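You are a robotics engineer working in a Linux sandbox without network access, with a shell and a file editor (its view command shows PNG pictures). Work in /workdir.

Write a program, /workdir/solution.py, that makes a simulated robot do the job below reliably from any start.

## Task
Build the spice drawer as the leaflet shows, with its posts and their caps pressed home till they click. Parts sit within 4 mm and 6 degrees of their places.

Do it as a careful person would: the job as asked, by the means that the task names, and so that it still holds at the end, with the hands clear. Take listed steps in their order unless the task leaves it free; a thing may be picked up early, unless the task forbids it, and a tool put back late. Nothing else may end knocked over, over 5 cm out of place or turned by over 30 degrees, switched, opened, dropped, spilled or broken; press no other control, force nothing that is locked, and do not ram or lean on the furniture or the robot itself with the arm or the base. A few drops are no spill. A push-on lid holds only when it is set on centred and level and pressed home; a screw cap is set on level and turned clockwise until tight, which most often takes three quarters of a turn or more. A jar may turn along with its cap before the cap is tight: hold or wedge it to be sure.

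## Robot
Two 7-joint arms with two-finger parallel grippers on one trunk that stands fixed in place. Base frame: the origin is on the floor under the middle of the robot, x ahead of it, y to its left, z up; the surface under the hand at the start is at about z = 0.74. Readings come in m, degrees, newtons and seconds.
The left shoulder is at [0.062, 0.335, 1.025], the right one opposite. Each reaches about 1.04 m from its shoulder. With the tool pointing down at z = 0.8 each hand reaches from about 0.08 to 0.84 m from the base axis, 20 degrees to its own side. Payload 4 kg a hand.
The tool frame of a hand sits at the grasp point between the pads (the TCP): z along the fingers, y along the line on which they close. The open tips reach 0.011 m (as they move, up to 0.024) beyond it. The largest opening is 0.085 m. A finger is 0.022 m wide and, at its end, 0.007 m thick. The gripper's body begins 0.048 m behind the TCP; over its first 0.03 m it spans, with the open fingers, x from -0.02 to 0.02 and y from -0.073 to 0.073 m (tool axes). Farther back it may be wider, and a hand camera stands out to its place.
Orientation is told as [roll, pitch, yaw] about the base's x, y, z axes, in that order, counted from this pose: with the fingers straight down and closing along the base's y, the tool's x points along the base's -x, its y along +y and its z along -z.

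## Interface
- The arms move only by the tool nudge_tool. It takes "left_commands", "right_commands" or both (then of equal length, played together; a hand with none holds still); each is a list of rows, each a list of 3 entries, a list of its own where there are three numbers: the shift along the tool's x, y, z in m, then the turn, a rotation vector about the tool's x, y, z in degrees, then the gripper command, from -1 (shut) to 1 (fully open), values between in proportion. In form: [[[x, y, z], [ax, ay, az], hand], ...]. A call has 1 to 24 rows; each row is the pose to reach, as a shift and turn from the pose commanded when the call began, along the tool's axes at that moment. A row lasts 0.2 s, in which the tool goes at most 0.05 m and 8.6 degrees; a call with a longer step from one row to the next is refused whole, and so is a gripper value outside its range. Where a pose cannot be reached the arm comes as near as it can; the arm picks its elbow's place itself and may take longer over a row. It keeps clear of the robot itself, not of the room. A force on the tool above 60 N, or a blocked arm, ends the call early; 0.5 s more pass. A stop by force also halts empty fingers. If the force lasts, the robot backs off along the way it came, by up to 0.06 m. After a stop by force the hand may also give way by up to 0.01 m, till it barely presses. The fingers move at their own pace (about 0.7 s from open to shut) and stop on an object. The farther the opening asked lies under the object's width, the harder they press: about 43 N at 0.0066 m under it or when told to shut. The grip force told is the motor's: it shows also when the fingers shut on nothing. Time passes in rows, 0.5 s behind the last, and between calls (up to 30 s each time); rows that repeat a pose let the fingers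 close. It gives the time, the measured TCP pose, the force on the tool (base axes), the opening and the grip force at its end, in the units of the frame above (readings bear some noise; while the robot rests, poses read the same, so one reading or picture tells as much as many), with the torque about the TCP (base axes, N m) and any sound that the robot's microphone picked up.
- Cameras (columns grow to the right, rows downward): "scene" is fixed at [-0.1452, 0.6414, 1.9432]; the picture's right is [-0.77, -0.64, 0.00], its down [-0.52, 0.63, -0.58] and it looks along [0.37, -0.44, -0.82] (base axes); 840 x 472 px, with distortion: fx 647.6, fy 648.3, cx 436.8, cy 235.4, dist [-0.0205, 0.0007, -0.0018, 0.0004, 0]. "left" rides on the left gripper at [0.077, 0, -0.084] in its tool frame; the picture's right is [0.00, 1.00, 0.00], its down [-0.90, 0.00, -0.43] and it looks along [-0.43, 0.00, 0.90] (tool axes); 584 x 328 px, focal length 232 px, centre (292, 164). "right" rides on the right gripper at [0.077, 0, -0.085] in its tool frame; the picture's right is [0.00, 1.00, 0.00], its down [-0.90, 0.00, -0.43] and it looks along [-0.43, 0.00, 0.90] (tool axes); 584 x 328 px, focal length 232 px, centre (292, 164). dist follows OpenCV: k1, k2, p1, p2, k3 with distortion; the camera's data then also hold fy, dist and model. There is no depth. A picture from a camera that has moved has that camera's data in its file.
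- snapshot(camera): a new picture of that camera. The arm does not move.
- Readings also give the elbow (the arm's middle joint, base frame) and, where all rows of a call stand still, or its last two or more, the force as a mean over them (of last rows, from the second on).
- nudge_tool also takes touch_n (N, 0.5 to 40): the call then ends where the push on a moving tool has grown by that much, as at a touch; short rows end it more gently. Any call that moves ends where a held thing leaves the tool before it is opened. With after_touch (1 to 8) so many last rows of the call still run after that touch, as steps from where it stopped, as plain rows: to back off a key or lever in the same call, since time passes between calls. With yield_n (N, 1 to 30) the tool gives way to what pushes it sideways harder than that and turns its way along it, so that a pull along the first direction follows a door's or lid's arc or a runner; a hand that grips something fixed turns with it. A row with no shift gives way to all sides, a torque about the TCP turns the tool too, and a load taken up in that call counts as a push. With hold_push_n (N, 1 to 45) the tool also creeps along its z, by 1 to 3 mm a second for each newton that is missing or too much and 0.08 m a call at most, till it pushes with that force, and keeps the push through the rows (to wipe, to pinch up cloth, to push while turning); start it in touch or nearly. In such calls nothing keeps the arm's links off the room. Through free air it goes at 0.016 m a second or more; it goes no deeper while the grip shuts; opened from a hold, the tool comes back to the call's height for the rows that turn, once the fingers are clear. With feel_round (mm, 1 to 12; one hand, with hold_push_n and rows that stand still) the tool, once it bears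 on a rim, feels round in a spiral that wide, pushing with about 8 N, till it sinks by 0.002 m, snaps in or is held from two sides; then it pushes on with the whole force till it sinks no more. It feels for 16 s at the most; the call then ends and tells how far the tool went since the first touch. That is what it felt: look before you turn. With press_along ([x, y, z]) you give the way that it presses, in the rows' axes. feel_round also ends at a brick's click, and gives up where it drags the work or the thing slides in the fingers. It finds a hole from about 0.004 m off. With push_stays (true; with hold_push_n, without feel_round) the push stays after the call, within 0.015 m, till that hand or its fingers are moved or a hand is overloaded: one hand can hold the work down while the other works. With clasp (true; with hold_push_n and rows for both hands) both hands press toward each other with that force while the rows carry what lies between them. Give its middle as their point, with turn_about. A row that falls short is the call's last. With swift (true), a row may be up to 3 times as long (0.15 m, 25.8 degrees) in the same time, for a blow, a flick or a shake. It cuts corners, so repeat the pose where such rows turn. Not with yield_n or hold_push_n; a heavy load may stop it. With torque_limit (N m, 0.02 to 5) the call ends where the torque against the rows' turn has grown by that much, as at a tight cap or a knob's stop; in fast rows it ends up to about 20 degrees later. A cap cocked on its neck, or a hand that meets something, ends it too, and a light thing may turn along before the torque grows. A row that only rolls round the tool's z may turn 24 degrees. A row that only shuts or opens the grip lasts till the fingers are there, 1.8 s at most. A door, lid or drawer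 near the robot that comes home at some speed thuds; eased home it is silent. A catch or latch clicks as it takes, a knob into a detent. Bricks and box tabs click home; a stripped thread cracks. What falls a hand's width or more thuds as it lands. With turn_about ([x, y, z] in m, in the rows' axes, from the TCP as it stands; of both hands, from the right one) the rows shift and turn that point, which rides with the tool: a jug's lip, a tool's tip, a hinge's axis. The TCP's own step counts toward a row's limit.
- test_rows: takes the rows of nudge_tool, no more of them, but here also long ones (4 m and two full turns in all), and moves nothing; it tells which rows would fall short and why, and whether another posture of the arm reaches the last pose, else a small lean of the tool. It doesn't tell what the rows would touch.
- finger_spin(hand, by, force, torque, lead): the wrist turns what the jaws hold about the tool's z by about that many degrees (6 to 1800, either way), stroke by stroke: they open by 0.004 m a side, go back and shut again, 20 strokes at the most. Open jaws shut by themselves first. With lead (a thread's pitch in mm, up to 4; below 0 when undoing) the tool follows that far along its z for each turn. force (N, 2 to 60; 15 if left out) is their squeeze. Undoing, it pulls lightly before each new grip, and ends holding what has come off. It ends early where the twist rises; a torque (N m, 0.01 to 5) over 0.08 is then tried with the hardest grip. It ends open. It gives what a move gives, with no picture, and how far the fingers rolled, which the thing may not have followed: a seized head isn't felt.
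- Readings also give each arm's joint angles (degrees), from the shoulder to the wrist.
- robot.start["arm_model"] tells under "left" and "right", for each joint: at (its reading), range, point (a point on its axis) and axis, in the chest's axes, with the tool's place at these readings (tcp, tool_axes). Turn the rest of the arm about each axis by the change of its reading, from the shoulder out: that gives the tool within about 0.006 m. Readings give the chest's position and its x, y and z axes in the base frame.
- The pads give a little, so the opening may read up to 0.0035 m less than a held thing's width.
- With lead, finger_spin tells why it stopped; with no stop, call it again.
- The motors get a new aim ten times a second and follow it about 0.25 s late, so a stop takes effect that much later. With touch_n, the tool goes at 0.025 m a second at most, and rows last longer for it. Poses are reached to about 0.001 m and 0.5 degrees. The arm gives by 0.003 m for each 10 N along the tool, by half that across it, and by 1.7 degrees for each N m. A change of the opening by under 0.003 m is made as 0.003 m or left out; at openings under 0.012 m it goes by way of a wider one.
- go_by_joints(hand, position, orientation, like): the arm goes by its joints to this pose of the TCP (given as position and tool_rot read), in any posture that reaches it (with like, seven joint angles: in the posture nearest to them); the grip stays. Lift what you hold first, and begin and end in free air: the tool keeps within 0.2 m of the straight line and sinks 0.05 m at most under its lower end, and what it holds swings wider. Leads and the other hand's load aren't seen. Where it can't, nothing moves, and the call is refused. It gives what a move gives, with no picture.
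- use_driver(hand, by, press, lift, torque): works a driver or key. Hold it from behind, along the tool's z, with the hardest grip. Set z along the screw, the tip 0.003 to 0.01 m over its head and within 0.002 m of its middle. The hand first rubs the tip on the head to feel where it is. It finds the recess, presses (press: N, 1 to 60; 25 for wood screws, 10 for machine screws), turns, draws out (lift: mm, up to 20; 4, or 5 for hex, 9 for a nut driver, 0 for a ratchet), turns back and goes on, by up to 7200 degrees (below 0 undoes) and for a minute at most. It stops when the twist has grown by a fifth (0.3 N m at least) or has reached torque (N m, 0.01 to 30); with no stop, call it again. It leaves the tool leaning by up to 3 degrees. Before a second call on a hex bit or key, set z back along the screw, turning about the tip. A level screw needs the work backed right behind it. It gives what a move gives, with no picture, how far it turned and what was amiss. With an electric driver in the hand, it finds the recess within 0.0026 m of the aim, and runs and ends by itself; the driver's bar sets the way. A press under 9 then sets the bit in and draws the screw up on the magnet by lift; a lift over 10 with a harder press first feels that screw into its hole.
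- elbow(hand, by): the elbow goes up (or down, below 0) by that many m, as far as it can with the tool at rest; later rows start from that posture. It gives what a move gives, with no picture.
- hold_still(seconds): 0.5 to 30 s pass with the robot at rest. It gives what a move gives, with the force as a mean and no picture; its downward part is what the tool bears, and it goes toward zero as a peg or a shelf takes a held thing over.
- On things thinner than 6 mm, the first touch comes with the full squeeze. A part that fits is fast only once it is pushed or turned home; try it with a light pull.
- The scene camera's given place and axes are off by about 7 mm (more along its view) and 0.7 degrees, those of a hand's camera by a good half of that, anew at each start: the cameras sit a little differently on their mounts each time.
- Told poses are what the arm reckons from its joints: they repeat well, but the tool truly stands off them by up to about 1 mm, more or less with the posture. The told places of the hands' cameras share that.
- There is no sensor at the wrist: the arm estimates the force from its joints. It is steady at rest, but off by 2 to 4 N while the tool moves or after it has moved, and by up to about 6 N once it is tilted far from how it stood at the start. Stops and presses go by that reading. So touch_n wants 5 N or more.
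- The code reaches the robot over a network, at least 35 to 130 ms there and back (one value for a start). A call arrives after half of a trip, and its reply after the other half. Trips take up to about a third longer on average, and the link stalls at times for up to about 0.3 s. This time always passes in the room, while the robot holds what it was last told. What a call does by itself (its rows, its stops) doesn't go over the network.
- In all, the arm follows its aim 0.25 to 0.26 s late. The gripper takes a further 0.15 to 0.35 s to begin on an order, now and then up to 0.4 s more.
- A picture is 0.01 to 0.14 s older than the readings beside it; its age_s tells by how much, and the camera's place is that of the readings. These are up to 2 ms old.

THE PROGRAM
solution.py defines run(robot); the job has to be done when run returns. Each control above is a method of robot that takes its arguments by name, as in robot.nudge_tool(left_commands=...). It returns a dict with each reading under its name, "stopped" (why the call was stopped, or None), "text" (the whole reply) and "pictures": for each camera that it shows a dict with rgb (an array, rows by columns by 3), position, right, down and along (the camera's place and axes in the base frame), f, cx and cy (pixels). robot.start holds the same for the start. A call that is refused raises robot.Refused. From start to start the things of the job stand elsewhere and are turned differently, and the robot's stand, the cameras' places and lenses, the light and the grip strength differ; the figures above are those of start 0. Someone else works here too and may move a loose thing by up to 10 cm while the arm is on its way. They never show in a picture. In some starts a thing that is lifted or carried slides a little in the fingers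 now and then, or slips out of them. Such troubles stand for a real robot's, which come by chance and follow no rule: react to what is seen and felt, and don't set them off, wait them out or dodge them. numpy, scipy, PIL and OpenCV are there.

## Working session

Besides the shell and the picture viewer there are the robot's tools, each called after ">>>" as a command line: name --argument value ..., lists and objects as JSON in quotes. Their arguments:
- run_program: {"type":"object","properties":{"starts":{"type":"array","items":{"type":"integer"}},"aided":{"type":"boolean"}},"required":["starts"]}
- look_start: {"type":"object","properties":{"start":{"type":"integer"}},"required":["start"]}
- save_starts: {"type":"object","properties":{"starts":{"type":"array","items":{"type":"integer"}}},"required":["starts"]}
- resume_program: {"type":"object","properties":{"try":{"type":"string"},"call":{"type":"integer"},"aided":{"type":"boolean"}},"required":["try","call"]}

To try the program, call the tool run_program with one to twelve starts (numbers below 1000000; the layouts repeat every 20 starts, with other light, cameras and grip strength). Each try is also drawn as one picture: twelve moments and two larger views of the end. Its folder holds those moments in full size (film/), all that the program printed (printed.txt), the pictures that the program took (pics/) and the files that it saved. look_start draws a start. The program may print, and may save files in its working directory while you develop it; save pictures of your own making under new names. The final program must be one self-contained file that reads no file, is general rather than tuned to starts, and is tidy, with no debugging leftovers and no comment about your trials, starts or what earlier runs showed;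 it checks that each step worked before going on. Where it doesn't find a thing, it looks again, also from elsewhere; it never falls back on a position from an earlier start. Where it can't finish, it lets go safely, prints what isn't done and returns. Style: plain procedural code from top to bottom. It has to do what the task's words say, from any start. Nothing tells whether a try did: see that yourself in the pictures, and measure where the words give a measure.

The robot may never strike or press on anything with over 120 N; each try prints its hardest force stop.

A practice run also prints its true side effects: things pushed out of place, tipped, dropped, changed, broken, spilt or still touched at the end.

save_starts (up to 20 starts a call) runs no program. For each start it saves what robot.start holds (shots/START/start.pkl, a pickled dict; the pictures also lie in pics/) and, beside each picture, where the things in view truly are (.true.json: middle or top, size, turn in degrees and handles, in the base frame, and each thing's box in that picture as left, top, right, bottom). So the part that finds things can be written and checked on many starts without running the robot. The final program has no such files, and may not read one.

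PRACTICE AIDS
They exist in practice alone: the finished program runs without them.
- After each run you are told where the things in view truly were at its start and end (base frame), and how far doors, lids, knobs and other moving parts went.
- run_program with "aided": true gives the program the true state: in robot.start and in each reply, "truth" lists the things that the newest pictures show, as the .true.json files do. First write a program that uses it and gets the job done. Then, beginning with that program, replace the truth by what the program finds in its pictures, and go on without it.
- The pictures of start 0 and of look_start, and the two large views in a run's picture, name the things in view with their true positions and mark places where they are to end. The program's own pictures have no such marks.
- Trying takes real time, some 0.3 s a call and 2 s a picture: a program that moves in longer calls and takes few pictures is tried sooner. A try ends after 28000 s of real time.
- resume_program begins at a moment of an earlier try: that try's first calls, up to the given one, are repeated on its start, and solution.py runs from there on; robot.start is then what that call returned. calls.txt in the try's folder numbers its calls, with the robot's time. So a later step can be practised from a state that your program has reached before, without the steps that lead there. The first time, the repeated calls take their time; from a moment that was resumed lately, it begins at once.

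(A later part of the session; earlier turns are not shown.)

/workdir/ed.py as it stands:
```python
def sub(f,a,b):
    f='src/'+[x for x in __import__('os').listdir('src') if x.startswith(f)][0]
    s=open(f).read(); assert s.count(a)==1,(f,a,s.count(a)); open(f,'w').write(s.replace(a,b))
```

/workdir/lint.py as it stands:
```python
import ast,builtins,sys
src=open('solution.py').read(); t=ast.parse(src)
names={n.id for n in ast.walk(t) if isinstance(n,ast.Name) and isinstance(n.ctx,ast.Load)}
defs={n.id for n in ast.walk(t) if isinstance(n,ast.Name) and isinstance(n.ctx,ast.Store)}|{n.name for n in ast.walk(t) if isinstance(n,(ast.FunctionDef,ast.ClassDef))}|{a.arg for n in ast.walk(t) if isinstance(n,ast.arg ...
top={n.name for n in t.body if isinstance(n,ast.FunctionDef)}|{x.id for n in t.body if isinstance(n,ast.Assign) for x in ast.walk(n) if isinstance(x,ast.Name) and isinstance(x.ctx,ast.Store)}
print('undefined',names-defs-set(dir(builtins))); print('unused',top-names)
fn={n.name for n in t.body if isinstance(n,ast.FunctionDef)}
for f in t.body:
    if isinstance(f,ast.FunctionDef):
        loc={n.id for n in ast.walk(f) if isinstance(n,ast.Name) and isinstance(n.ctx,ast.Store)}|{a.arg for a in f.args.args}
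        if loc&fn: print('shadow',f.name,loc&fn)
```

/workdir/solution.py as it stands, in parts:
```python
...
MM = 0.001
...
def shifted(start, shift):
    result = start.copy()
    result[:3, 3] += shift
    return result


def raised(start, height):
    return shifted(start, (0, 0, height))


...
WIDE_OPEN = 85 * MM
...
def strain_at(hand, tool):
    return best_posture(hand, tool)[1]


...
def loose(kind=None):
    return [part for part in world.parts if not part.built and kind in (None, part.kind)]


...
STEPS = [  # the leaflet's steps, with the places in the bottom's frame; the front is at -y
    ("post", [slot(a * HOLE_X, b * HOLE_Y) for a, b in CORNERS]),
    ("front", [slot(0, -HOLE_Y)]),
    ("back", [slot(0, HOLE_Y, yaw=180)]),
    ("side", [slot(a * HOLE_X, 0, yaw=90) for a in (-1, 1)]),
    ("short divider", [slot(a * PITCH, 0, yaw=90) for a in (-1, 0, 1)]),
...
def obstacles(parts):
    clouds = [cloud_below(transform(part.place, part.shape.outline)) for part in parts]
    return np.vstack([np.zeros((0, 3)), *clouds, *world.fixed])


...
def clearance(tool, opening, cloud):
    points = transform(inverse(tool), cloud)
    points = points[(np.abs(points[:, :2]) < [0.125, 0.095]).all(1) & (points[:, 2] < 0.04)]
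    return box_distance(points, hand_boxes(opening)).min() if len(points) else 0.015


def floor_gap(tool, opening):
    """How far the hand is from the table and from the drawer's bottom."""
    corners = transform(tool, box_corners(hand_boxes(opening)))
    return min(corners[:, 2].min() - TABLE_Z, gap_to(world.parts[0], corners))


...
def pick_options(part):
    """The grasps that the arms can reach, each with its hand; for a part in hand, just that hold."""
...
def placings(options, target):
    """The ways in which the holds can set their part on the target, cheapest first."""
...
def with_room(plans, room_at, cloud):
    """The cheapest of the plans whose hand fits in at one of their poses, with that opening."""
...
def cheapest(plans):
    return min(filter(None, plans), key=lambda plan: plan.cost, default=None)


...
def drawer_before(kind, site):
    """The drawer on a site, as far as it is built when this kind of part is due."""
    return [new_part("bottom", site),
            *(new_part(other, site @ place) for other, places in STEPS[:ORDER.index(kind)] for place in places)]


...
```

```bash
cd /workdir && python3 - <<'E'
from ed import sub
sub('e_','''    walls = [(kind, pick_options(part), place) for kind, places in STEPS[1:4] for part in loose(kind)[:1] for place in places]
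''','''    walls = [(kind, pick_options(part), place)
             for kind, places in STEPS[1:4] for part in loose(kind)[:1] for place in places]
''')
sub('e_','''        plans = [cheapest(with_room(placings(options, site @ place), room_at_goal, obstacles(drawer_before(kind, site))))
                 for kind, options, place in walls]
''','''        plans = [cheapest(with_room(placings(options, site @ place), room_at_goal,
                                    obstacles(drawer_before(kind, site)))) for kind, options, place in walls]
''')
sub('e_','''        cost = max(strain_at(hand, tool) for tool in (raised(start, 0.14), start, shifted(start, shift))) + 6 * abs(lean)
''','''        path = raised(start, 0.14), start, shifted(start, shift)
        cost = max(strain_at(hand, tool) for tool in path) + 6 * abs(lean)
''')
sub('e_','''        if cost < 8 and floor_gap(start, WIDE_OPEN) > 0 and all(
                clearance(tool, WIDE_OPEN, cloud) > 4 * MM for tool in (start, shifted(start, shift))):
''','''        if cost < 8 and floor_gap(start, WIDE_OPEN) > 0 and all(
                clearance(tool, WIDE_OPEN, cloud) > 4 * MM for tool in path[1:]):
''')
E
python3 final.py go; python3 lint.py; diff solution.py fallback_062.py
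```

```text
long lines: []
2280 lines
undefined set()
unused {'_', 'run'}
1580,1581c1580
<     walls = [(kind, pick_options(part), place)
<              for kind, places in STEPS[1:4] for part in loose(kind)[:1] for place in places]
---
>     walls = [(kind, pick_options(part), place) for kind, places in STEPS[1:4] for part in loose(kind)[:1] for place in places]
1589,1590c1588,1589
<         plans = [cheapest(with_room(placings(options, site @ place), room_at_goal,
<                                     obstacles(drawer_before(kind, site)))) for kind, options, place in walls]
---
>         plans = [cheapest(with_room(placings(options, site @ place), room_at_goal, obstacles(drawer_before(kind, site))))
>                  for kind, options, place in walls]
1611,1612c1610
<         path = raised(start, 0.14), start, shifted(start, shift)
<         cost = max(strain_at(hand, tool) for tool in path) + 6 * abs(lean)
---
>         cost = max(strain_at(hand, tool) for tool in (raised(start, 0.14), start, shifted(start, shift))) + 6 * abs(lean)
1614c1612
<                 clearance(tool, WIDE_OPEN, cloud) > 4 * MM for tool in path[1:]):
---
>                 clearance(tool, WIDE_OPEN, cloud) > 4 * MM for tool in (start, shifted(start, shift))):
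```

```bash
cd /workdir && sed -n 1,420p solution.py
```

```text
"""Build the spice drawer of the leaflet.

Both hand cameras are calibrated on the drawer's bottom, the parts are found by fitting
their edges to the pictures, and each part is looked at again before it is gripped, in the
fingers, and in its place. Poses are 4x4 matrices in the base frame, in metres.
"""
from contextlib import suppress
from functools import cache
from itertools import combinations, product
from types import SimpleNamespace

import cv2
import numpy as np
from scipy.spatial.transform import Rotation

MM = 0.001
HANDS = ("left", "right")
OTHER = {"left": "right", "right": "left"}
SIDE = {"left": 1, "right": -1}

world = SimpleNamespace(last_view={})  # all that is known about the robot and the table; filled by run


# ---------------------------------------------------------------- poses


def pose(position=(0, 0, 0), turn=(0, 0, 0)):
    """A pose from a position and a rotation vector in degrees."""
    result = np.eye(4)
    result[:3, :3] = Rotation.from_rotvec(np.array(turn, float), degrees=True).as_matrix()
    result[:3, 3] = position
    return result


def flat_pose(x, y, z, yaw=0.0):
    return pose((x, y, z), (0, 0, yaw))


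def tool_pose(position, heading, tilt):
    """The camera sits on the side of heading; the fingers lean that way by tilt."""
    result = pose(position, (0, 0, heading)) @ pose(turn=(0, -tilt, 0))
    return result @ np.diag([1.0, -1.0, -1.0, 1.0])


def shifted(start, shift):
    result = start.copy()
    result[:3, 3] += shift
    return result


def raised(start, height):
    return shifted(start, (0, 0, height))


def backed_off(tool):
    return tool @ pose((0, 0, -0.11))


def unit(vectors):
    return vectors / np.linalg.norm(vectors, axis=-1, keepdims=True)


def inverse(of):
    return np.linalg.inv(of)


def middle_of(part):
    return transform(part.place, (part.shape.low + part.shape.high) / 2)


def transform(by, points):
    return points @ by[:3, :3].T + by[:3, 3]


def turn_of(matrix):
    return Rotation.from_matrix(matrix[:3, :3]).as_rotvec(degrees=True)


def yaw_of(matrix):
    return np.degrees(np.arctan2(matrix[1, 0], matrix[0, 0]))


def heading_of(tool):
    return np.degrees(np.arctan2(tool[0, 1], -tool[1, 1]))


def tilt_of(tool):
    return np.degrees(np.arctan2(tool[2, 0], -tool[2, 2]))


def gap_between(first, second):
    """Distance and angle between two poses."""
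    step = inverse(first) @ second
    return np.linalg.norm(step[:3, 3]), np.linalg.norm(turn_of(step))


QUARTER_TURNS = [pose(turn=turn) for turn in Rotation.create_group("O").as_rotvec(degrees=True)]
FACES = [pose(turn=turn) for turn in (  # each brings another face of a part to the top
    (0, 0, 0), (90, 0, 0), (-90, 0, 0), (0, 90, 0), (0, -90, 0), (180, 0, 0))]


# ---------------------------------------------------------------- shapes
# A shape is a set of boxes (low corner, high corner) and points along its edges. A part's
# frame has x along its length and z up, with the origin in the middle of its seat.


def box(x, y, z):
    """A box from three spans in mm; a single number is a half width."""
    spans = [(-span, span) if np.isscalar(span) else sorted(span) for span in (x, y, z)]
    return np.array(spans, float).T * MM


def box_distance(points, boxes):
    """Signed distance of each point to each box."""
    beyond = np.maximum(boxes[:, 0] - points[:, None], points[:, None] - boxes[:, 1])
    return np.linalg.norm(np.maximum(beyond, 0), axis=2) + np.minimum(beyond.max(axis=2), 0)


def box_corners(boxes):
    upper = np.array(list(product((False, True), repeat=3)))
    return np.where(upper, boxes[:, 1, None], boxes[:, 0, None]).reshape(-1, 3)


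def box_edges(boxes, count):
    """Points on all edges of the boxes, and the edges' directions."""
    points, directions = [], []
    for corners, axis, first, second in product(boxes, range(3), (0, 1), (0, 1)):
        shares = count(corners[1, axis] - corners[0, axis])
        line = np.empty((len(shares), 3))
        line[:, axis] = corners[0, axis] + shares * (corners[1, axis] - corners[0, axis])
        line[:, axis - 1] = corners[first, axis - 1]
        line[:, axis - 2] = corners[second, axis - 2]
        points.append(line)
        directions.append(np.tile(np.eye(3)[axis], (len(line), 1)))
    return np.vstack(points), np.vstack(directions)


def shares_for_seeing(length):
    count = int(np.ceil(1.2 * np.sqrt(length / MM))) * (length > 2 * MM)
    return (np.arange(count) + 1) / (count + 1)


def shares_for_touching(length):
    return np.linspace(0, 1, int(length / (5 * MM)) + 2)


def make_shape(boxes, hull=None, holes=()):
    """The boxes give edges and hide things; the hull is what can be hit, its first box the body."""
    solid = np.array(boxes)
    points, directions = box_edges(solid, shares_for_seeing)
    across = np.roll(directions, 1, axis=1), np.roll(directions, 2, axis=1)
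    filled = sum(box_distance(points + 0.2 * MM * (a * across[0] + b * across[1]), solid).min(1) < 0
                 for a, b in product((-1, 1), repeat=2))
    points, directions = points[filled == 1], directions[filled == 1]
    if holes:
        rims, rim_directions = box_edges(holes, shares_for_seeing)
        top = rims[:, 2] > -0.1 * MM
        points = np.vstack([points, rims[top]])
        directions = np.vstack([directions, rim_directions[top]])
    hull = solid if hull is None else np.array(hull)
    return SimpleNamespace(boxes=solid, points=points, directions=directions, hull=hull,
                           outline=box_edges(hull, shares_for_touching)[0], corners=box_corners(hull),
                           low=hull[:, 0].min(0), high=hull[:, 1].max(0))


HOLE_X, HOLE_Y, PITCH = 136, 86, 65
CORNERS = list(product((-1, 1), repeat=2))
RIBS = [box((x + 3 * side, x + 7.5 * side), (3, 8), (0, 58))
        for x in (-PITCH, 0, PITCH) for side in (-1, 1)]
RIB_HULLS = [box((x - 10, x + 10), (3, 8), (0, 62)) for x in (-PITCH, 0, PITCH)]
LONG_WALL = box(130, 3, (0, 66))
HANDLE = box(38, (-23, -3), (32, 42))

SHAPES = {
    "bottom": make_shape(
        [box(152, 102, (-16, 0))],
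        holes=[box((a * HOLE_X - 6.35, a * HOLE_X + 6.35), (b * HOLE_Y - 6.35, b * HOLE_Y + 6.35),
                   (-14, 0)) for a, b in CORNERS]),
    "post": make_shape(
        [box((3.6 * a, 12 * a), (3.6 * b, 12 * b), (0, 90.5)) for a, b in CORNERS]
        + [box((4.9 * a, 10.7 * a), (4.9 * b, 10.7 * b), (90.5, 92)) for a, b in CORNERS]
        + [box(6, 6, (-11, 0)), box(2.8, 2.8, (0, 92))],
        hull=[box(12, 12, (0, 92)), box(6, 6, (-12, 0))]),
    "front": make_shape([LONG_WALL, *RIBS], hull=[LONG_WALL, *RIB_HULLS, HANDLE]),
    "back": make_shape([LONG_WALL, *RIBS], hull=[LONG_WALL, *RIB_HULLS]),
    "side": make_shape([box(80, 3, (0, 66))]),
    "short divider": make_shape(
        [box((3, 82), 2.5, (0, 58)), box((-82, -3), 2.5, (0, 58)), box(3, 2.5, (0, 29))],
        hull=[box(82, 2.5, (0, 58))]),
    "long divider": make_shape(
        [box(131.5, 2.5, (29, 58))]
        + [box((a * start, a * end), 2.5, (0, 29))
           for a in (-1, 1) for start, end in ((3, PITCH - 3), (PITCH + 3, 131.5))],
        hull=[box(131.5, 2.5, (0, 58))]),
    "long rail": make_shape(
        [box(122, 7, (0, 14)), box((122, 130), 3, (0, 14)), box((-130, -122), 3, (0, 14))]),
    "short rail": make_shape(
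        [box(72, 7, (0, 14)), box((72, 80), 3, (0, 14)), box((-80, -72), 3, (0, 14))]),
    "cap": make_shape([box(15.35, 15.35, (0, 14))], holes=[box(12.35, 12.35, (-1, 0))]),
}

FINGER_HALF_WIDTH = 11 * MM
CAMERA_IN_TOOL = np.array([77, 0, -85]) * MM
CAMERA_VIEW = np.array([-0.43, 0, 0.903])


def finger_reach(opening):
    """How far the finger tips reach beyond the TCP."""
    return np.sqrt((57 * MM) ** 2 - (opening / 2 - 5.5 * MM) ** 2) - 32.7 * MM


@cache
def hand_boxes(opening):
    """The hand in its tool frame; the first two boxes are the pads."""
    half, tip = opening / 2 / MM, finger_reach(opening) / MM
    fingers = [(11, half, half + 7, tip, tip - 38),
               (12, half + 2, half + 13, tip - 6, tip - 38),
               (18, half, half + 31, tip - 39, tip - 58),
               (20, 0.3 * half + 2, 0.7 * half + 46, tip - 56, tip - 75),
               (20, 0, 0.3 * half + 63, tip - 72, -100)]
    return np.array(
        [box(width, (side * inner, side * outer), (low, high))
         for width, inner, outer, low, high in fingers for side in (-1, 1)]
        + [box(20, 42, (-100, -48)), box(39, 42, (-200, -98)), box((-61, -30), 18, (-119, -79)),
           box((58, 108), 22, (-116, -80)), box((30, 100), 46, (-170, -105)),
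           box(55, 55, (-330, -200))])


# ---------------------------------------------------------------- the arms

TOOL_AT_ZERO = np.diag([-1.0, 1.0, -1.0])
JOINT_SIGNS = {"left": np.array([-1, 1, 1, 1, 1, 1, 1]), "right": np.array([1, 1, -1, 1, -1, 1, -1])}
JOINT_LOW = np.array([-150, 5, -150, 10, -150, 15, -162])
JOINT_HIGH = np.array([150, 115, 150, 141, 150, 112, 162])
SWIVELS = np.arange(-20, 81, 10)
WIDE_OPEN = 85 * MM
SHUT = 0.0


class Trouble(Exception):
    """A step did not go as planned. It tells why, and may name a point to look at."""


def take_reply(reply):
    world.reading = reply
    world.clicked = world.clicked or any(
        "heard" in line and ("snap" in line or "click" in line) for line in reply["text"].split("\n"))
    return reply


def measured(hand):
    result = np.eye(4)
    turn = Rotation.from_euler("xyz", world.reading[hand + "_tool_rot"], degrees=True)
    result[:3, :3] = turn.as_matrix() @ TOOL_AT_ZERO
    result[:3, 3] = world.reading[hand + "_position"]
    return result


def opening_of(hand):
    return world.reading[hand + "_gripper_width"]


def force_on(hand):
    return np.array(world.reading[hand + "_force"])


def arm_geometry(start, hand):
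    """Shoulder, and the lengths of upper arm, forearm and hand."""
    model = start["arm_model"][hand]
    points = np.array([*model["point"], model["tcp"]])
    shoulder = np.array(start["chest position"]) + [points[0, 0], points[0, 1], points[1, 2]]
    return shoulder, np.linalg.norm(points[[3, 5, 7]] - points[[1, 3, 5]], axis=1)


def postures(hand, tool):
    """Joint angles for a tool pose at several places of the elbow, and how strained each is."""
    shoulder, (upper, fore, palm) = world.arms[hand]
    axis = tool[:3, 3] - palm * tool[:3, 2] - shoulder
    span = np.linalg.norm(axis)
    if not 0.26 < span < upper + fore - 0.006:
        return np.zeros((1, 7)), np.array([np.inf])
    axis /= span
    along = (upper ** 2 - fore ** 2 + span ** 2) / (2 * span)
    up = np.array([0, 0, 1]) - axis * axis[2]
    up /= np.linalg.norm(up)
    swivel = np.radians(SWIVELS)[:, None]
    elbow = along * axis + np.sqrt(upper ** 2 - along ** 2) * (
        np.cos(swivel) * up + np.sin(swivel) * np.cross(up, axis) * SIDE[hand])
    links = elbow / upper, (span * axis - elbow) / fore
    hinge = np.cross(*links)
    hinge /= np.linalg.norm(hinge, axis=1, keepdims=True)
    frames = [np.stack([np.cross(hinge, link), hinge, link], axis=2) for link in links]
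    wrist = frames[1].transpose(0, 2, 1) @ tool[:3, :3] @ np.diag([-1, -1, 1])
    bend = np.degrees(np.arccos((links[0] * links[1]).sum(1)))
    joints = np.column_stack([ball_angles(frames[0]), bend, ball_angles(wrist)])
    excess = np.maximum(JOINT_LOW - joints, joints - JOINT_HIGH)
    strain = ((SWIVELS - 25) / 60) ** 2 + ((np.maximum(excess + 20, 0) / 20) ** 2).sum(1)
    return joints * JOINT_SIGNS[hand], np.where(excess.max(1) > 0, np.inf, strain)


def ball_angles(frames):
    """The z-y-z angles of rotation matrices."""
    return np.degrees(np.column_stack([np.arctan2(frames[:, 1, 2], frames[:, 0, 2]),
                                       np.arccos(np.clip(frames[:, 2, 2], -1, 1)),
                                       np.arctan2(frames[:, 2, 1], -frames[:, 2, 0])]))


def tools_at(hand, joints):
    """The tool's poses for rows of joint angles."""
    shoulder, lengths = world.arms[hand]
    tools, frames = np.tile(pose(shoulder), (len(joints), 1, 1)), Rotation.identity()
    for axes, angles, length in zip(("ZYZ", "Y", "ZYZ"), np.hsplit(joints * JOINT_SIGNS[hand], [3, 4]), lengths):
        frames = frames * Rotation.from_euler(axes, angles, degrees=True)
        tools[:, :3, 3] += frames.apply([0, 0, length])
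    tools[:, :3, :3] = frames.as_matrix() @ np.diag([-1, -1, 1])
    return tools


def best_posture(hand, tool):
    joints, strains = postures(hand, tool)
    return joints[strains.argmin()], strains.min()


def strain_at(hand, tool):
    return best_posture(hand, tool)[1]


def holds(hand):
    return world.held is not None and world.held.hand == hand


def grips(plan):
    return plan.grasp.width - 3.5 * MM < opening_of(plan.hand) < plan.grasp.width + 2 * MM


def check_hold():
    """Follow the part that is held, and notice when it has slipped out."""
    if plan := world.held:
        plan.part.place = measured(plan.hand) @ inverse(plan.grasp.tool)
        if not grips(plan):
            world.held = None
            lose(plan.part)
            raise Trouble(f"the {plan.part.kind} has slipped out", middle_of(plan.part))


def follow(hand, path, touch=None, **options):
    """Run the tool through these poses. Tells whether it went all the way."""
    grip = float(np.clip(2 * world.asked[hand] / WIDE_OPEN - 1, -1, 1))
    options.update({"touch_n": touch} if touch else {})
    for first in range(0, len(path), 24):
        start, poses = world.aim[hand], path[first:first + 24]
        steps = [inverse(start) @ goal for goal in poses]
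        rows = [[step[:3, 3].tolist(), turn_of(step).tolist(), grip] for step in steps]
        reply = take_reply(world.robot.nudge_tool(**{hand + "_commands": rows}, **options))
        stopped = reply["stopped"] or "out of reach" in reply["text"]
        world.aim[hand] = measured(hand) if stopped else poses[-1]
        if "on the row's line" in (reply["stopped"] or ""):
            line = poses[-1][:3, 3] - start[:3, 3]
            share = (measured(hand)[:3, 3] - start[:3, 3]) @ line / max(line @ line, 1e-12)
            on_line = shifted(poses[-1], (share - 1) * line)
            if gap_between(on_line, measured(hand))[0] < 2 * MM:  # else the hand has given way
                world.aim[hand] = on_line
        check_hold()
        if stopped:
            return False
    return True


def line_to(start, goal, step):
    distance, angle = gap_between(start, goal)
    count = max(1, int(np.ceil(max(distance / step, angle / 7.5))))
    turn = turn_of(inverse(start) @ goal)
    return [shifted(start @ pose(turn=turn * share), (goal[:3, 3] - start[:3, 3]) * share)
            for share in np.arange(1, count + 1) / count]


def move(hand, goal, step=0.035, touch=None):
    return follow(hand, line_to(world.aim[hand], goal, step), touch)


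def set_fingers(hand, opening):
    world.asked[hand] = opening
    follow(hand, [world.aim[hand]])


def go_by_joints(hand, goal, joints):
    turn = Rotation.from_matrix(goal[:3, :3] @ TOOL_AT_ZERO).as_euler("xyz", degrees=True)
    try:
        reply = take_reply(world.robot.go_by_joints(
            hand=hand, position=goal[:3, 3].tolist(), orientation=turn.tolist(), like=joints.tolist()))
    except world.robot.Refused:
        return
    world.aim[hand] = measured(hand) if reply["stopped"] else goal
    check_hold()
    if reply["stopped"]:
        raise Trouble(reply["stopped"])


def glide(hand, goal, joints, splits=3):
    """Go by the joints; where the hand or its load would sag or swing out, by way of a better midpoint."""
    way = np.linspace(world.reading[hand + "_joint angles"], joints, 9)
    tools = tools_at(hand, way)
    corners = corners_with(world.held.grasp) if holds(hand) else box_corners(hand_boxes(opening_of(hand)))
    lows = np.array([transform(tool, corners)[:, 2].min() for tool in tools])
    swing = ((tools[0] + tools[-1]) / 2 - tools[4])[:3, 3] * [1, 1, 0]
    if splits and (lows.min() < min(lows[0], lows[-1], world.ceiling) - 4 * MM or np.linalg.norm(swing) > 0.03):
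        for share in (1, 0.5, 0):
            middle = raised(shifted(tools[4], share * swing), max((lows[0] + lows[-1]) / 2 + 0.01 - lows[4], 0))
            choices, strains = postures(hand, middle)
            changes = np.abs(choices - way[4]).max(1) + strains
            if changes.min() < 45:
                glide(hand, middle, choices[changes.argmin()], splits - 1)
                return glide(hand, goal, joints, splits - 1)
    go_by_joints(hand, goal, joints)


def route(hand, start, goal):
    """Even steps from start to goal, turning the way round that suits the arm best."""
    turn = (heading_of(goal) - heading_of(start)) % 360
    routes = []
```

>>> run_program --starts '[438,439,440,441,442,443,444,445,446,447,448,449]'

```text
start 438: the program ran to its end; ended at 1708 s after 1106 calls; force stops 0; side effects: none; picture: runs/063_start438/film.png
truly, at the start (base frame, m): drawer bottom middle [0.685, 0.0, 0.751], turned -90.0 degrees; drawer front middle [0.665, 0.218, 0.777], turned 0.0 degrees; drawer back middle [0.665, 0.278, 0.777], turned -180.0 degrees; drawer side middle [0.745, -0.215, 0.777], turned 0.0 degrees; long rail middle [0.599, 0.382, 0.747], turned -176.0 degrees; short rail middle [0.818, 0.066, 0.747], turned 86.0 degrees; drawer side middle [0.745, -0.26, 0.777], turned 0.0 degrees; long rail middle [0.663, 0.542, 0.747], turned 129.0 degrees; short rail middle [0.48, -0.212, 0.747], turned 85.0 degrees; short divider middle [0.745, -0.305, 0.773], turned 0.0 degrees; short divider middle [0.745, -0.35, 0.773], turned 0.0 degrees; short divider middle [0.744, -0.394, 0.773], turned 0.0 degrees; long divider middle [0.665, 0.33, 0.773], turned 0.0 degrees; corner post middle [0.605, -0.22, 0.796],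 turned -90.0 degrees; corner post middle [0.605, -0.28, 0.796], turned -90.0 degrees; corner post middle [0.605, -0.34, 0.796], turned -90.0 degrees
truly, at the end (base frame, m): drawer bottom middle [0.685, 0.0, 0.751], turned -90.0 degrees; drawer front middle [0.591, 0.001, 0.792], turned -90.0 degrees; drawer back middle [0.769, 0.001, 0.792], turned 90.0 degrees; drawer side middle [0.685, 0.137, 0.792], turned 0.0 degrees; long rail middle [0.6, 0.0, 0.832], turned -90.0 degrees; short rail middle [0.686, 0.136, 0.832], turned -180.0 degrees; drawer side middle [0.685, -0.136, 0.792], turned 0.0 degrees; long rail middle [0.772, 0.001, 0.832], turned 90.0 degrees; short rail middle [0.685, -0.136, 0.832], turned 0.0 degrees; short divider middle [0.685, -0.064, 0.788], turned 0.0 degrees; short divider middle [0.685, 0.066, 0.788], turned 0.0 degrees; short divider middle [0.685, 0.001, 0.788], turned 0.0 degrees; long divider middle [0.685, 0.0, 0.788], turned -90.0 degrees; corner post middle [0.771, 0.136, 0.799], turned 0.0 degrees; corner post middle [0.599, -0.136, 0.799], turned -90.0 degrees; corner post middle [0.771, -0.136, 0.799], turned -180.0 degrees
The spice drawer is built.

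start 439: the program ran to its end; ended at 1514 s after 1002 calls; force stops 0; side effects: none; picture: runs/063_start439/film.png
truly, at the start (base frame, m): drawer bottom middle [0.505, 0.039, 0.751], turned -179.0 degrees; drawer front middle [0.465, 0.217, 0.777], turned 0.0 degrees; drawer back middle [0.465, 0.278, 0.777], turned -180.0 degrees; drawer side middle [0.545, -0.215, 0.777], turned 0.0 degrees; long rail middle [0.483, 0.393, 0.747], turned -12.0 degrees; short rail middle [0.305, 0.084, 0.747], turned -88.0 degrees; drawer side middle [0.545, -0.26, 0.777], turned 0.0 degrees; long rail middle [0.569, 0.513, 0.747], turned 12.0 degrees; short rail middle [0.313, -0.094, 0.747], turned -90.0 degrees; short divider middle [0.545, -0.305, 0.773], turned 0.0 degrees; short divider middle [0.545, -0.35, 0.773], turned 0.0 degrees; short divider middle [0.603, -0.425, 0.769], turned 21.0 degrees; long divider middle [0.465, 0.33, 0.773], turned 0.0 degrees; corner post middle [0.405, -0.22, 0.796], turned -90.0 degrees; corner post middle [0.405, -0.28, 0.796], turned -90.0 degrees; corner post middle [0.405, -0.34, 0.796], turned -90.0 degrees
truly, at the end (base frame, m): drawer bottom middle [0.505, 0.039, 0.751], turned -179.0 degrees; drawer front middle [0.503, 0.132, 0.792], turned -179.0 degrees; drawer back middle [0.506, -0.045, 0.792], turned 1.0 degrees; drawer side middle [0.64, 0.041, 0.792], turned 91.0 degrees; long rail middle [0.503, 0.125, 0.832], turned 1.0 degrees; short rail middle [0.369, 0.037, 0.832], turned -89.0 degrees; drawer side middle [0.369, 0.037, 0.792], turned 91.0 degrees; long rail middle [0.506, -0.046, 0.832], turned 1.0 degrees; short rail middle [0.64, 0.041, 0.832], turned -89.0 degrees;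 short divider middle [0.44, 0.038, 0.788], turned 91.0 degrees; short divider middle [0.505, 0.039, 0.788], turned 91.0 degrees; short divider middle [0.57, 0.041, 0.788], turned 91.0 degrees; long divider middle [0.505, 0.039, 0.788], turned 1.0 degrees; corner post middle [0.639, 0.128, 0.799], turned -89.0 degrees; corner post middle [0.367, 0.123, 0.799], turned -89.0 degrees; corner post middle [0.37, -0.049, 0.799], turned -89.0 degrees
The spice drawer is built.

start 440: the program ran to its end; ended at 1657 s after 1053 calls; force stops 0; side effects: none; picture: runs/063_start440/film.png
truly, at the start (base frame, m): drawer bottom middle [0.485, 0.0, 0.751], turned -90.0 degrees; drawer front middle [0.465, 0.218, 0.777], turned 0.0 degrees; drawer back middle [0.465, 0.278, 0.777], turned -180.0 degrees; drawer side middle [0.545, -0.215, 0.777], turned 0.0 degrees; long rail middle [0.43, 0.392, 0.747], turned 0.0 degrees; short rail middle [0.323, 0.017, 0.747], turned -99.0 degrees; drawer side middle [0.545, -0.26, 0.777], turned 0.0 degrees; long rail middle [0.444, 0.482, 0.747], turned 179.0 degrees; short rail middle [0.315, -0.273, 0.747], turned 82.0 degrees; short divider middle [0.545, -0.305, 0.773], turned 0.0 degrees; short divider middle [0.545, -0.35, 0.773], turned 0.0 degrees; short divider middle [0.545, -0.395, 0.773], turned 0.0 degrees; long divider middle [0.465, 0.33, 0.773], turned 0.0 degrees; corner post middle [0.405, -0.22, 0.796], turned -90.0 degrees; corner post middle [0.405, -0.28, 0.796], turned -90.0 degrees; corner post middle [0.405, -0.34, 0.796], turned -90.0 degrees
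truly, at the end (base frame, m): drawer bottom middle [0.485, 0.0, 0.751], turned -90.0 degrees; drawer front middle [0.392, 0.0, 0.792], turned -90.0 degrees; drawer back middle [0.569, 0.0, 0.792], turned 90.0 degrees; drawer side middle [0.485, 0.136, 0.792], turned 0.0 degrees; long rail middle [0.571, -0.001, 0.832], turned 90.0 degrees; short rail middle [0.485, 0.136, 0.832], turned 0.0 degrees; drawer side middle [0.486, -0.136, 0.792], turned 0.0 degrees; long rail middle [0.4, 0.001, 0.832], turned 90.0 degrees; short rail middle [0.485, -0.136, 0.832], turned 0.0 degrees; short divider middle [0.485, -0.065, 0.788], turned 0.0 degrees; short divider middle [0.485, 0.065, 0.788], turned 0.0 degrees; short divider middle [0.485, 0.0, 0.788], turned 0.0 degrees; long divider middle [0.485, 0.0, 0.788], turned -90.0 degrees; corner post middle [0.571, -0.136, 0.799], turned -90.0 degrees; corner post middle [0.399, 0.136, 0.799], turned -90.0 degrees; corner post middle [0.399, -0.136, 0.799], turned -90.0 degrees
The spice drawer is built.

start 441: the program ran to its end; ended at 1784 s after 1126 calls; force stops 0; side effects: none; picture: runs/063_start441/film.png
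truly, at the start (base frame, m): drawer bottom middle [0.553, 0.04, 0.751], turned -115.0 degrees; drawer front middle [0.474, 0.557, 0.773], turned -172.0 degrees; drawer back middle [0.515, 0.328, 0.777], turned -180.0 degrees; drawer side middle [0.595, -0.165, 0.777], turned 0.0 degrees; long rail middle [0.649, 0.434, 0.747], turned -174.0 degrees; short rail middle [0.341, 0.153, 0.747], turned -95.0 degrees; drawer side middle [0.595, -0.21, 0.777], turned 0.0 degrees; long rail middle [0.541, 0.484, 0.747], turned -3.0 degrees; short rail middle [0.372, -0.081, 0.747], turned -89.0 degrees; short divider middle [0.595, -0.255, 0.773], turned 0.0 degrees; short divider middle [0.595, -0.3, 0.773], turned 0.0 degrees; short divider middle [0.595, -0.345, 0.773], turned 0.0 degrees; long divider middle [0.515, 0.38, 0.773], turned 0.0 degrees; corner post middle [0.455, -0.17, 0.796], turned -90.0 degrees; corner post middle [0.455, -0.23, 0.796], turned -90.0 degrees; corner post middle [0.455, -0.29, 0.796], turned -90.0 degrees
truly, at the end (base frame, m): drawer bottom middle [0.554, 0.04, 0.751], turned -115.0 degrees; drawer front middle [0.469, 0.079, 0.792], turned -115.0 degrees; drawer back middle [0.63, 0.005, 0.792], turned 65.0 degrees; drawer side middle [0.497, -0.083, 0.792], turned -25.0 degrees; long rail middle [0.476, 0.076, 0.832], turned 65.0 degrees; short rail middle [0.497, -0.083, 0.832], turned -25.0 degrees; drawer side middle [0.611, 0.163, 0.792], turned -25.0 degrees; long rail middle [0.632, 0.004, 0.832], turned 65.0 degrees; short rail middle [0.611, 0.164, 0.832], turned -25.0 degrees; short divider middle [0.582, 0.099, 0.788], turned -25.0 degrees; short divider middle [0.555, 0.04, 0.788], turned -25.0 degrees; short divider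 middle [0.528, -0.019, 0.788], turned -25.0 degrees; long divider middle [0.555, 0.04, 0.788], turned 65.0 degrees; corner post middle [0.532, 0.199, 0.799], turned -114.0 degrees; corner post middle [0.689, 0.127, 0.799], turned -115.0 degrees; corner post middle [0.419, -0.048, 0.799], turned -115.0 degrees
The spice drawer is built.

start 442: the program ran to its end; ended at 1561 s after 1040 calls; force stops 0; side effects: none; picture: runs/063_start442/film.png
truly, at the start (base frame, m): drawer bottom middle [0.585, -0.046, 0.751], turned -86.0 degrees; drawer front middle [0.565, 0.168, 0.777], turned 0.0 degrees; drawer back middle [0.565, 0.228, 0.777], turned -180.0 degrees; drawer side middle [0.645, -0.265, 0.777], turned 0.0 degrees; long rail middle [0.633, 0.327, 0.747], turned -6.0 degrees; short rail middle [0.408, 0.08, 0.747], turned -92.0 degrees; drawer side middle [0.645, -0.31, 0.777], turned 0.0 degrees; long rail middle [0.619, 0.498, 0.747], turned -23.0 degrees; short rail middle [0.393, -0.188, 0.747], turned -102.0 degrees; short divider middle [0.645, -0.355, 0.773], turned 0.0 degrees; short divider middle [0.645, -0.4, 0.773], turned 0.0 degrees; short divider middle [0.645, -0.445, 0.773], turned 0.0 degrees; long divider middle [0.565, 0.28, 0.773], turned 0.0 degrees; corner post middle [0.505, -0.27, 0.796], turned -90.0 degrees; corner post middle [0.505, -0.33, 0.796], turned -90.0 degrees; corner post middle [0.505, -0.39, 0.796], turned -90.0 degrees
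truly, at the end (base frame, m): drawer bottom middle [0.585, -0.046, 0.751], turned -86.0 degrees; drawer front middle [0.492, -0.053, 0.792], turned -86.0 degrees; drawer back middle [0.669, -0.041, 0.792], turned 94.0 degrees; drawer side middle [0.578, 0.09, 0.792], turned 4.0 degrees; long rail middle [0.5, -0.053, 0.832], turned -86.0 degrees; short rail middle [0.577, 0.089, 0.832], turned -176.0 degrees; drawer side middle [0.595, -0.182, 0.792], turned 4.0 degrees; long rail middle [0.671, -0.041, 0.832], turned -86.0 degrees; short rail middle [0.594, -0.182, 0.832], turned -177.0 degrees; short divider middle [0.586, -0.046, 0.788], turned 4.0 degrees; short divider middle [0.581, 0.018, 0.788], turned 4.0 degrees; short divider middle [0.59, -0.111, 0.788], turned 4.0 degrees; long divider middle [0.586, -0.047, 0.788], turned -86.0 degrees; corner post middle [0.491, 0.084, 0.799], turned -86.0 degrees; corner post middle [0.508, -0.188, 0.799], turned -86.0 degrees; corner post middle [0.68, -0.177, 0.799], turned -86.0 degrees
The spice drawer is built.

start 443: the program ran to its end; ended at 1848 s after 1149 calls; force stops 0; side effects: none; picture: runs/063_start443/film.png
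truly, at the start (base frame, m): drawer bottom middle [0.527, 0.099, 0.751], turned -90.0 degrees; drawer front middle [0.515, 0.317, 0.777], turned 0.0 degrees; drawer back middle [0.515, 0.378, 0.777], turned -180.0 degrees; drawer side middle [0.595, -0.115, 0.777], turned 0.0 degrees; long rail middle [0.456, 0.648, 0.747], turned 46.0 degrees; short rail middle [0.329, 0.194, 0.747], turned -94.0 degrees; drawer side middle [0.595, -0.16, 0.777], turned 0.0 degrees; long rail middle [0.56, 0.491, 0.747], turned -177.0 degrees; short rail middle [0.342, 0.015, 0.747], turned -112.0 degrees; short divider middle [0.595, -0.205, 0.773], turned 0.0 degrees; short divider middle [0.595, -0.25, 0.773], turned 0.0 degrees; short divider middle [0.571, -0.332, 0.769], turned -10.0 degrees; long divider middle [0.515, 0.43, 0.773], turned 0.0 degrees; corner post middle [0.455, -0.12, 0.796], turned -90.0 degrees; corner post middle [0.455, -0.18, 0.796], turned -90.0 degrees; corner post middle [0.455, -0.24, 0.796], turned -90.0 degrees
truly, at the end (base frame, m): drawer bottom middle [0.527, 0.099, 0.751], turned -90.0 degrees; drawer front middle [0.433, 0.1, 0.792], turned -90.0 degrees; drawer back middle [0.61, 0.099, 0.792], turned 90.0 degrees; drawer side middle [0.527, -0.037, 0.792], turned 0.0 degrees; long rail middle [0.613, 0.099, 0.832], turned 90.0 degrees; short rail middle [0.527, 0.234, 0.832], turned 180.0 degrees; drawer side middle [0.527, 0.234, 0.792], turned 0.0 degrees; long rail middle [0.441, 0.098, 0.832], turned 90.0 degrees; short rail middle [0.527, -0.037, 0.832], turned 180.0 degrees; short divider middle [0.527, 0.099, 0.788], turned 0.0 degrees; short divider middle [0.527, 0.034, 0.788], turned 0.0 degrees; short divider middle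 [0.527, 0.164, 0.788], turned 0.0 degrees; long divider middle [0.527, 0.099, 0.788], turned 90.0 degrees; corner post middle [0.613, 0.234, 0.799], turned -90.0 degrees; corner post middle [0.44, -0.037, 0.799], turned -90.0 degrees; corner post middle [0.441, 0.235, 0.799], turned -90.0 degrees
The spice drawer is built.

start 444: the program ran to its end; ended at 1544 s after 1008 calls; force stops 0; side effects: none; picture: runs/063_start444/film.png
truly, at the start (base frame, m): drawer bottom middle [0.535, -0.05, 0.751], turned -90.0 degrees; drawer front middle [0.515, 0.168, 0.777], turned 0.0 degrees; drawer back middle [0.515, 0.228, 0.777], turned -180.0 degrees; drawer side middle [0.588, -0.233, 0.773], turned 1.0 degrees; long rail middle [0.478, 0.353, 0.747], turned 16.0 degrees; short rail middle [0.359, 0.041, 0.747], turned -88.0 degrees; drawer side middle [0.587, -0.31, 0.777], turned 0.0 degrees; long rail middle [0.469, 0.462, 0.747], turned -168.0 degrees; short rail middle [0.409, -0.001, 0.747], turned 90.0 degrees; short divider middle [0.595, -0.355, 0.773], turned 0.0 degrees; short divider middle [0.595, -0.4, 0.773], turned 0.0 degrees; short divider middle [0.595, -0.445, 0.773], turned 0.0 degrees; long divider middle [0.515, 0.28, 0.773], turned 0.0 degrees; corner post middle [0.455, -0.27, 0.796], turned -90.0 degrees; corner post middle [0.455, -0.33, 0.796], turned -90.0 degrees; corner post middle [0.455, -0.39, 0.796], turned -90.0 degrees
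truly, at the end (base frame, m): drawer bottom middle [0.535, -0.05, 0.751], turned -90.0 degrees; drawer front middle [0.442, -0.049, 0.792], turned -90.0 degrees; drawer back middle [0.619, -0.049, 0.792], turned 90.0 degrees; drawer side middle [0.536, -0.185, 0.792], turned 0.0 degrees; long rail middle [0.622, -0.05, 0.832], turned 90.0 degrees; short rail middle [0.535, 0.086, 0.832], turned 0.0 degrees; drawer side middle [0.536, 0.087, 0.792], turned 0.0 degrees; long rail middle [0.449, -0.05, 0.832], turned 90.0 degrees; short rail middle [0.536, -0.186, 0.832], turned -180.0 degrees; short divider middle [0.534, -0.049, 0.788], turned 0.0 degrees; short divider middle [0.534, 0.016, 0.788], turned 0.0 degrees; short divider middle [0.535, -0.114, 0.788], turned 0.0 degrees; long divider middle [0.535, -0.049, 0.788], turned -90.0 degrees; corner post middle [0.449, -0.186, 0.799], turned -90.0 degrees; corner post middle [0.449, 0.086, 0.799], turned -90.0 degrees; corner post middle [0.621, -0.186, 0.799], turned -90.0 degrees
The spice drawer is built.

start 445: the program ran to its end; ended at 1712 s after 1099 calls; force stops 0; side effects: none; picture: runs/063_start445/film.png
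truly, at the start (base frame, m): drawer bottom middle [0.659, 0.016, 0.751], turned 2.0 degrees; drawer front middle [0.615, 0.168, 0.777], turned 0.0 degrees; drawer back middle [0.615, 0.228, 0.777], turned -180.0 degrees; drawer side middle [0.695, -0.265, 0.777], turned 0.0 degrees; long rail middle [0.615, 0.335, 0.747], turned 0.0 degrees; short rail middle [0.451, 0.202, 0.747], turned -94.0 degrees; drawer side middle [0.695, -0.31, 0.777], turned 0.0 degrees; long rail middle [0.655, 0.472, 0.747], turned 1.0 degrees; short rail middle [0.439, -0.182, 0.747], turned -83.0 degrees; short divider middle [0.695, -0.355, 0.773], turned 0.0 degrees; short divider middle [0.695, -0.4, 0.773], turned 0.0 degrees; short divider middle [0.695, -0.445, 0.773], turned 0.0 degrees; long divider middle [0.615, 0.28, 0.773], turned 0.0 degrees; corner post middle [0.555, -0.27, 0.796], turned -90.0 degrees; corner post middle [0.555, -0.33, 0.796], turned -90.0 degrees; corner post middle [0.555, -0.39, 0.796], turned -90.0 degrees
truly, at the end (base frame, m): drawer bottom middle [0.63, 0.016, 0.751], turned 0.0 degrees; drawer front middle [0.629, 0.11, 0.792], turned -180.0 degrees; drawer back middle [0.631, -0.068, 0.792], turned 0.0 degrees; drawer side middle [0.765, 0.017, 0.792], turned 90.0 degrees; long rail middle [0.631, -0.069, 0.832], turned 1.0 degrees; short rail middle [0.766, 0.017, 0.832], turned -90.0 degrees; drawer side middle [0.493, 0.016, 0.792], turned 90.0 degrees; long rail middle [0.629, 0.102, 0.832], turned 0.0 degrees; short rail middle [0.494, 0.015, 0.832], turned -90.0 degrees; short divider middle [0.565, 0.016, 0.788], turned 90.0 degrees; short divider middle [0.63, 0.016, 0.788], turned 90.0 degrees; short divider middle [0.695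, 0.017, 0.788], turned 90.0 degrees; long divider middle [0.63, 0.017, 0.788], turned 0.0 degrees; corner post middle [0.765, 0.103, 0.799], turned 0.0 degrees; corner post middle [0.766, -0.069, 0.799], turned -180.0 degrees; corner post middle [0.494, -0.071, 0.799], turned -90.0 degrees
The spice drawer is built.

start 446: the program ran to its end; ended at 1679 s after 1084 calls; force stops 0; side effects: none; picture: runs/063_start446/film.png
truly, at the start (base frame, m): drawer bottom middle [0.679, 0.062, 0.751], turned 77.0 degrees; drawer front middle [0.615, 0.268, 0.777], turned 0.0 degrees; drawer back middle [0.615, 0.328, 0.777], turned -180.0 degrees; drawer side middle [0.69, -0.14, 0.773], turned 3.0 degrees; long rail middle [0.631, 0.435, 0.747], turned 1.0 degrees; short rail middle [0.449, 0.14, 0.747], turned 83.0 degrees; drawer side middle [0.695, -0.21, 0.777], turned 0.0 degrees; long rail middle [0.537, 0.594, 0.747], turned -54.0 degrees; short rail middle [0.474, -0.053, 0.747], turned -89.0 degrees; short divider middle [0.695, -0.255, 0.773], turned 0.0 degrees; short divider middle [0.695, -0.3, 0.773], turned 0.0 degrees; short divider middle [0.787, -0.368, 0.769], turned 21.0 degrees; long divider middle [0.615, 0.38, 0.773], turned 0.0 degrees; corner post middle [0.555, -0.17, 0.796], turned -90.0 degrees; corner post middle [0.555, -0.23, 0.796], turned -90.0 degrees; corner post middle [0.555, -0.29, 0.796], turned -90.0 degrees
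truly, at the end (base frame, m): drawer bottom middle [0.64, 0.07, 0.751], turned 77.0 degrees; drawer front middle [0.549, 0.091, 0.792], turned -103.0 degrees; drawer back middle [0.721, 0.051, 0.792], turned 77.0 degrees; drawer side middle [0.609, -0.062, 0.792], turned -13.0 degrees; long rail middle [0.556, 0.089, 0.832], turned 77.0 degrees; short rail middle [0.671, 0.203, 0.832], turned 167.0 degrees; drawer side middle [0.671, 0.202, 0.792], turned -13.0 degrees; long rail middle [0.723, 0.052, 0.832], turned -103.0 degrees; short rail middle [0.609, -0.062, 0.832], turned -13.0 degrees; short divider middle [0.64, 0.07, 0.788], turned -13.0 degrees; short divider middle [0.625, 0.006, 0.788], turned -13.0 degrees; short divider middle [0.655, 0.134, 0.788], turned -13.0 degrees; long divider middle [0.64, 0.07, 0.788], turned 77.0 degrees; corner post middle [0.754, 0.183, 0.799], turned -13.0 degrees; corner post middle [0.693, -0.082, 0.799], turned -103.0 degrees; corner post middle [0.525, -0.043, 0.799], turned -103.0 degrees
The spice drawer is built.

start 447: the program ran to its end; ended at 1629 s after 1055 calls; force stops 0; side effects: none; picture: runs/063_start447/film.png
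truly, at the start (base frame, m): drawer bottom middle [0.535, -0.1, 0.751], turned -90.0 degrees; drawer front middle [0.515, 0.117, 0.777], turned 0.0 degrees; drawer back middle [0.515, 0.178, 0.777], turned -180.0 degrees; drawer side middle [0.595, -0.315, 0.777], turned 0.0 degrees; long rail middle [0.594, 0.273, 0.747], turned -6.0 degrees; short rail middle [0.342, -0.119, 0.747], turned -99.0 degrees; drawer side middle [0.595, -0.36, 0.777], turned 0.0 degrees; long rail middle [0.58, 0.372, 0.747], turned 10.0 degrees; short rail middle [0.396, -0.17, 0.747], turned -85.0 degrees; short divider middle [0.595, -0.405, 0.773], turned 0.0 degrees; short divider middle [0.595, -0.45, 0.773], turned 0.0 degrees; short divider middle [0.554, -0.541, 0.769], turned 3.0 degrees; long divider middle [0.515, 0.23, 0.773], turned 0.0 degrees; corner post middle [0.455, -0.32, 0.796], turned -90.0 degrees; corner post middle [0.455, -0.38, 0.796], turned -90.0 degrees; corner post middle [0.455, -0.44, 0.796], turned -90.0 degrees
truly, at the end (base frame, m): drawer bottom middle [0.535, -0.1, 0.751], turned -90.0 degrees; drawer front middle [0.441, -0.1, 0.792], turned -90.0 degrees; drawer back middle [0.618, -0.1, 0.792], turned 90.0 degrees; drawer side middle [0.535, -0.235, 0.792], turned 0.0 degrees; long rail middle [0.449, -0.1, 0.832], turned -90.0 degrees; short rail middle [0.535, 0.036, 0.832], turned 180.0 degrees; drawer side middle [0.535, 0.037, 0.792], turned 0.0 degrees; long rail middle [0.621, -0.1, 0.832], turned -90.0 degrees; short rail middle [0.535, -0.236, 0.832], turned -180.0 degrees; short divider middle [0.535, -0.165, 0.788], turned 0.0 degrees; short divider middle [0.535, -0.1, 0.788], turned 0.0 degrees; short divider middle [0.535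, -0.035, 0.788], turned 0.0 degrees; long divider middle [0.535, -0.101, 0.788], turned 90.0 degrees; corner post middle [0.449, -0.236, 0.799], turned -90.0 degrees; corner post middle [0.449, 0.036, 0.799], turned -90.0 degrees; corner post middle [0.621, 0.036, 0.799], turned -90.0 degrees
The spice drawer is built.

start 448: the program ran to its end; ended at 1726 s after 1089 calls; force stops 0; side effects: none; picture: runs/063_start448/film.png
truly, at the start (base frame, m): drawer bottom middle [0.537, -0.002, 0.751], turned -90.0 degrees; drawer front middle [0.628, 0.502, 0.773], turned 167.0 degrees; drawer back middle [0.515, 0.278, 0.777], turned -180.0 degrees; drawer side middle [0.595, -0.215, 0.777], turned 0.0 degrees; long rail middle [0.53, 0.38, 0.747], turned -3.0 degrees; short rail middle [0.355, 0.222, 0.747], turned -87.0 degrees; drawer side middle [0.595, -0.26, 0.777], turned 0.0 degrees; long rail middle [0.56, 0.426, 0.747], turned 1.0 degrees; short rail middle [0.349, 0.035, 0.747], turned -114.0 degrees; short divider middle [0.595, -0.305, 0.773], turned 0.0 degrees; short divider middle [0.595, -0.35, 0.773], turned 0.0 degrees; short divider middle [0.595, -0.395, 0.773], turned 0.0 degrees; long divider middle [0.515, 0.33, 0.773], turned 0.0 degrees; corner post middle [0.455, -0.22, 0.796], turned -90.0 degrees; corner post middle [0.455, -0.28, 0.796], turned -90.0 degrees; corner post middle [0.455, -0.34, 0.796], turned -90.0 degrees
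truly, at the end (base frame, m): drawer bottom middle [0.537, -0.002, 0.751], turned -90.0 degrees; drawer front middle [0.443, -0.001, 0.792], turned -90.0 degrees; drawer back middle [0.62, -0.001, 0.792], turned 90.0 degrees; drawer side middle [0.537, -0.137, 0.792], turned 0.0 degrees; long rail middle [0.451, -0.002, 0.832], turned -90.0 degrees; short rail middle [0.537, 0.134, 0.832], turned 0.0 degrees; drawer side middle [0.536, 0.134, 0.792], turned 0.0 degrees; long rail middle [0.623, -0.002, 0.832], turned 90.0 degrees; short rail middle [0.536, -0.137, 0.832], turned 180.0 degrees; short divider middle [0.537, -0.066, 0.788], turned 0.0 degrees; short divider middle [0.537, -0.001, 0.788], turned 0.0 degrees; short divider middle [0.537, 0.064, 0.788], turned 0.0 degrees; long divider middle [0.537, -0.001, 0.788], turned 90.0 degrees; corner post middle [0.623, 0.134, 0.799], turned -90.0 degrees; corner post middle [0.451, 0.134, 0.799], turned -90.0 degrees; corner post middle [0.623, -0.138, 0.799], turned -90.0 degrees
The spice drawer is built.

start 449: the program ran to its end; ended at 1714 s after 1072 calls; force stops 0; side effects: none; picture: runs/063_start449/film.png
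truly, at the start (base frame, m): drawer bottom middle [0.635, 0.0, 0.751], turned -90.0 degrees; drawer front middle [0.615, 0.218, 0.777], turned 0.0 degrees; drawer back middle [0.615, 0.278, 0.777], turned -180.0 degrees; drawer side middle [0.699, -0.186, 0.773], turned -2.0 degrees; long rail middle [0.628, 0.426, 0.747], turned -8.0 degrees; short rail middle [0.502, 0.091, 0.747], turned -90.0 degrees; drawer side middle [0.695, -0.26, 0.777], turned 0.0 degrees; long rail middle [0.575, 0.553, 0.747], turned -13.0 degrees; short rail middle [0.475, -0.118, 0.747], turned -65.0 degrees; short divider middle [0.695, -0.305, 0.773], turned 0.0 degrees; short divider middle [0.695, -0.35, 0.773], turned 0.0 degrees; short divider middle [0.695, -0.395, 0.773], turned 0.0 degrees; long divider middle [0.615, 0.33, 0.773], turned 0.0 degrees; corner post middle [0.555, -0.22, 0.796], turned -90.0 degrees; corner post middle [0.555, -0.28, 0.796], turned -90.0 degrees; corner post middle [0.555, -0.34, 0.796], turned -90.0 degrees
truly, at the end (base frame, m): drawer bottom middle [0.635, 0.0, 0.751], turned -90.0 degrees; drawer front middle [0.542, 0.0, 0.792], turned -90.0 degrees; drawer back middle [0.719, 0.0, 0.792], turned 90.0 degrees; drawer side middle [0.636, -0.135, 0.792], turned 0.0 degrees; long rail middle [0.55, 0.001, 0.832], turned -90.0 degrees; short rail middle [0.635, 0.136, 0.832], turned 0.0 degrees; drawer side middle [0.635, 0.137, 0.792], turned 0.0 degrees; long rail middle [0.722, 0.0, 0.832], turned -90.0 degrees; short rail middle [0.636, -0.135, 0.832], turned 0.0 degrees; short divider middle [0.636, 0.0, 0.788], turned 0.0 degrees; short divider middle [0.636, 0.066, 0.788], turned 0.0 degrees; short divider middle [0.636, -0.065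, 0.788], turned 0.0 degrees; long divider middle [0.636, 0.0, 0.788], turned 90.0 degrees; corner post middle [0.721, 0.136, 0.799], turned -90.0 degrees; corner post middle [0.721, -0.136, 0.799], turned -90.0 degrees; corner post middle [0.549, -0.136, 0.799], turned -90.0 degrees
The spice drawer is built.
```

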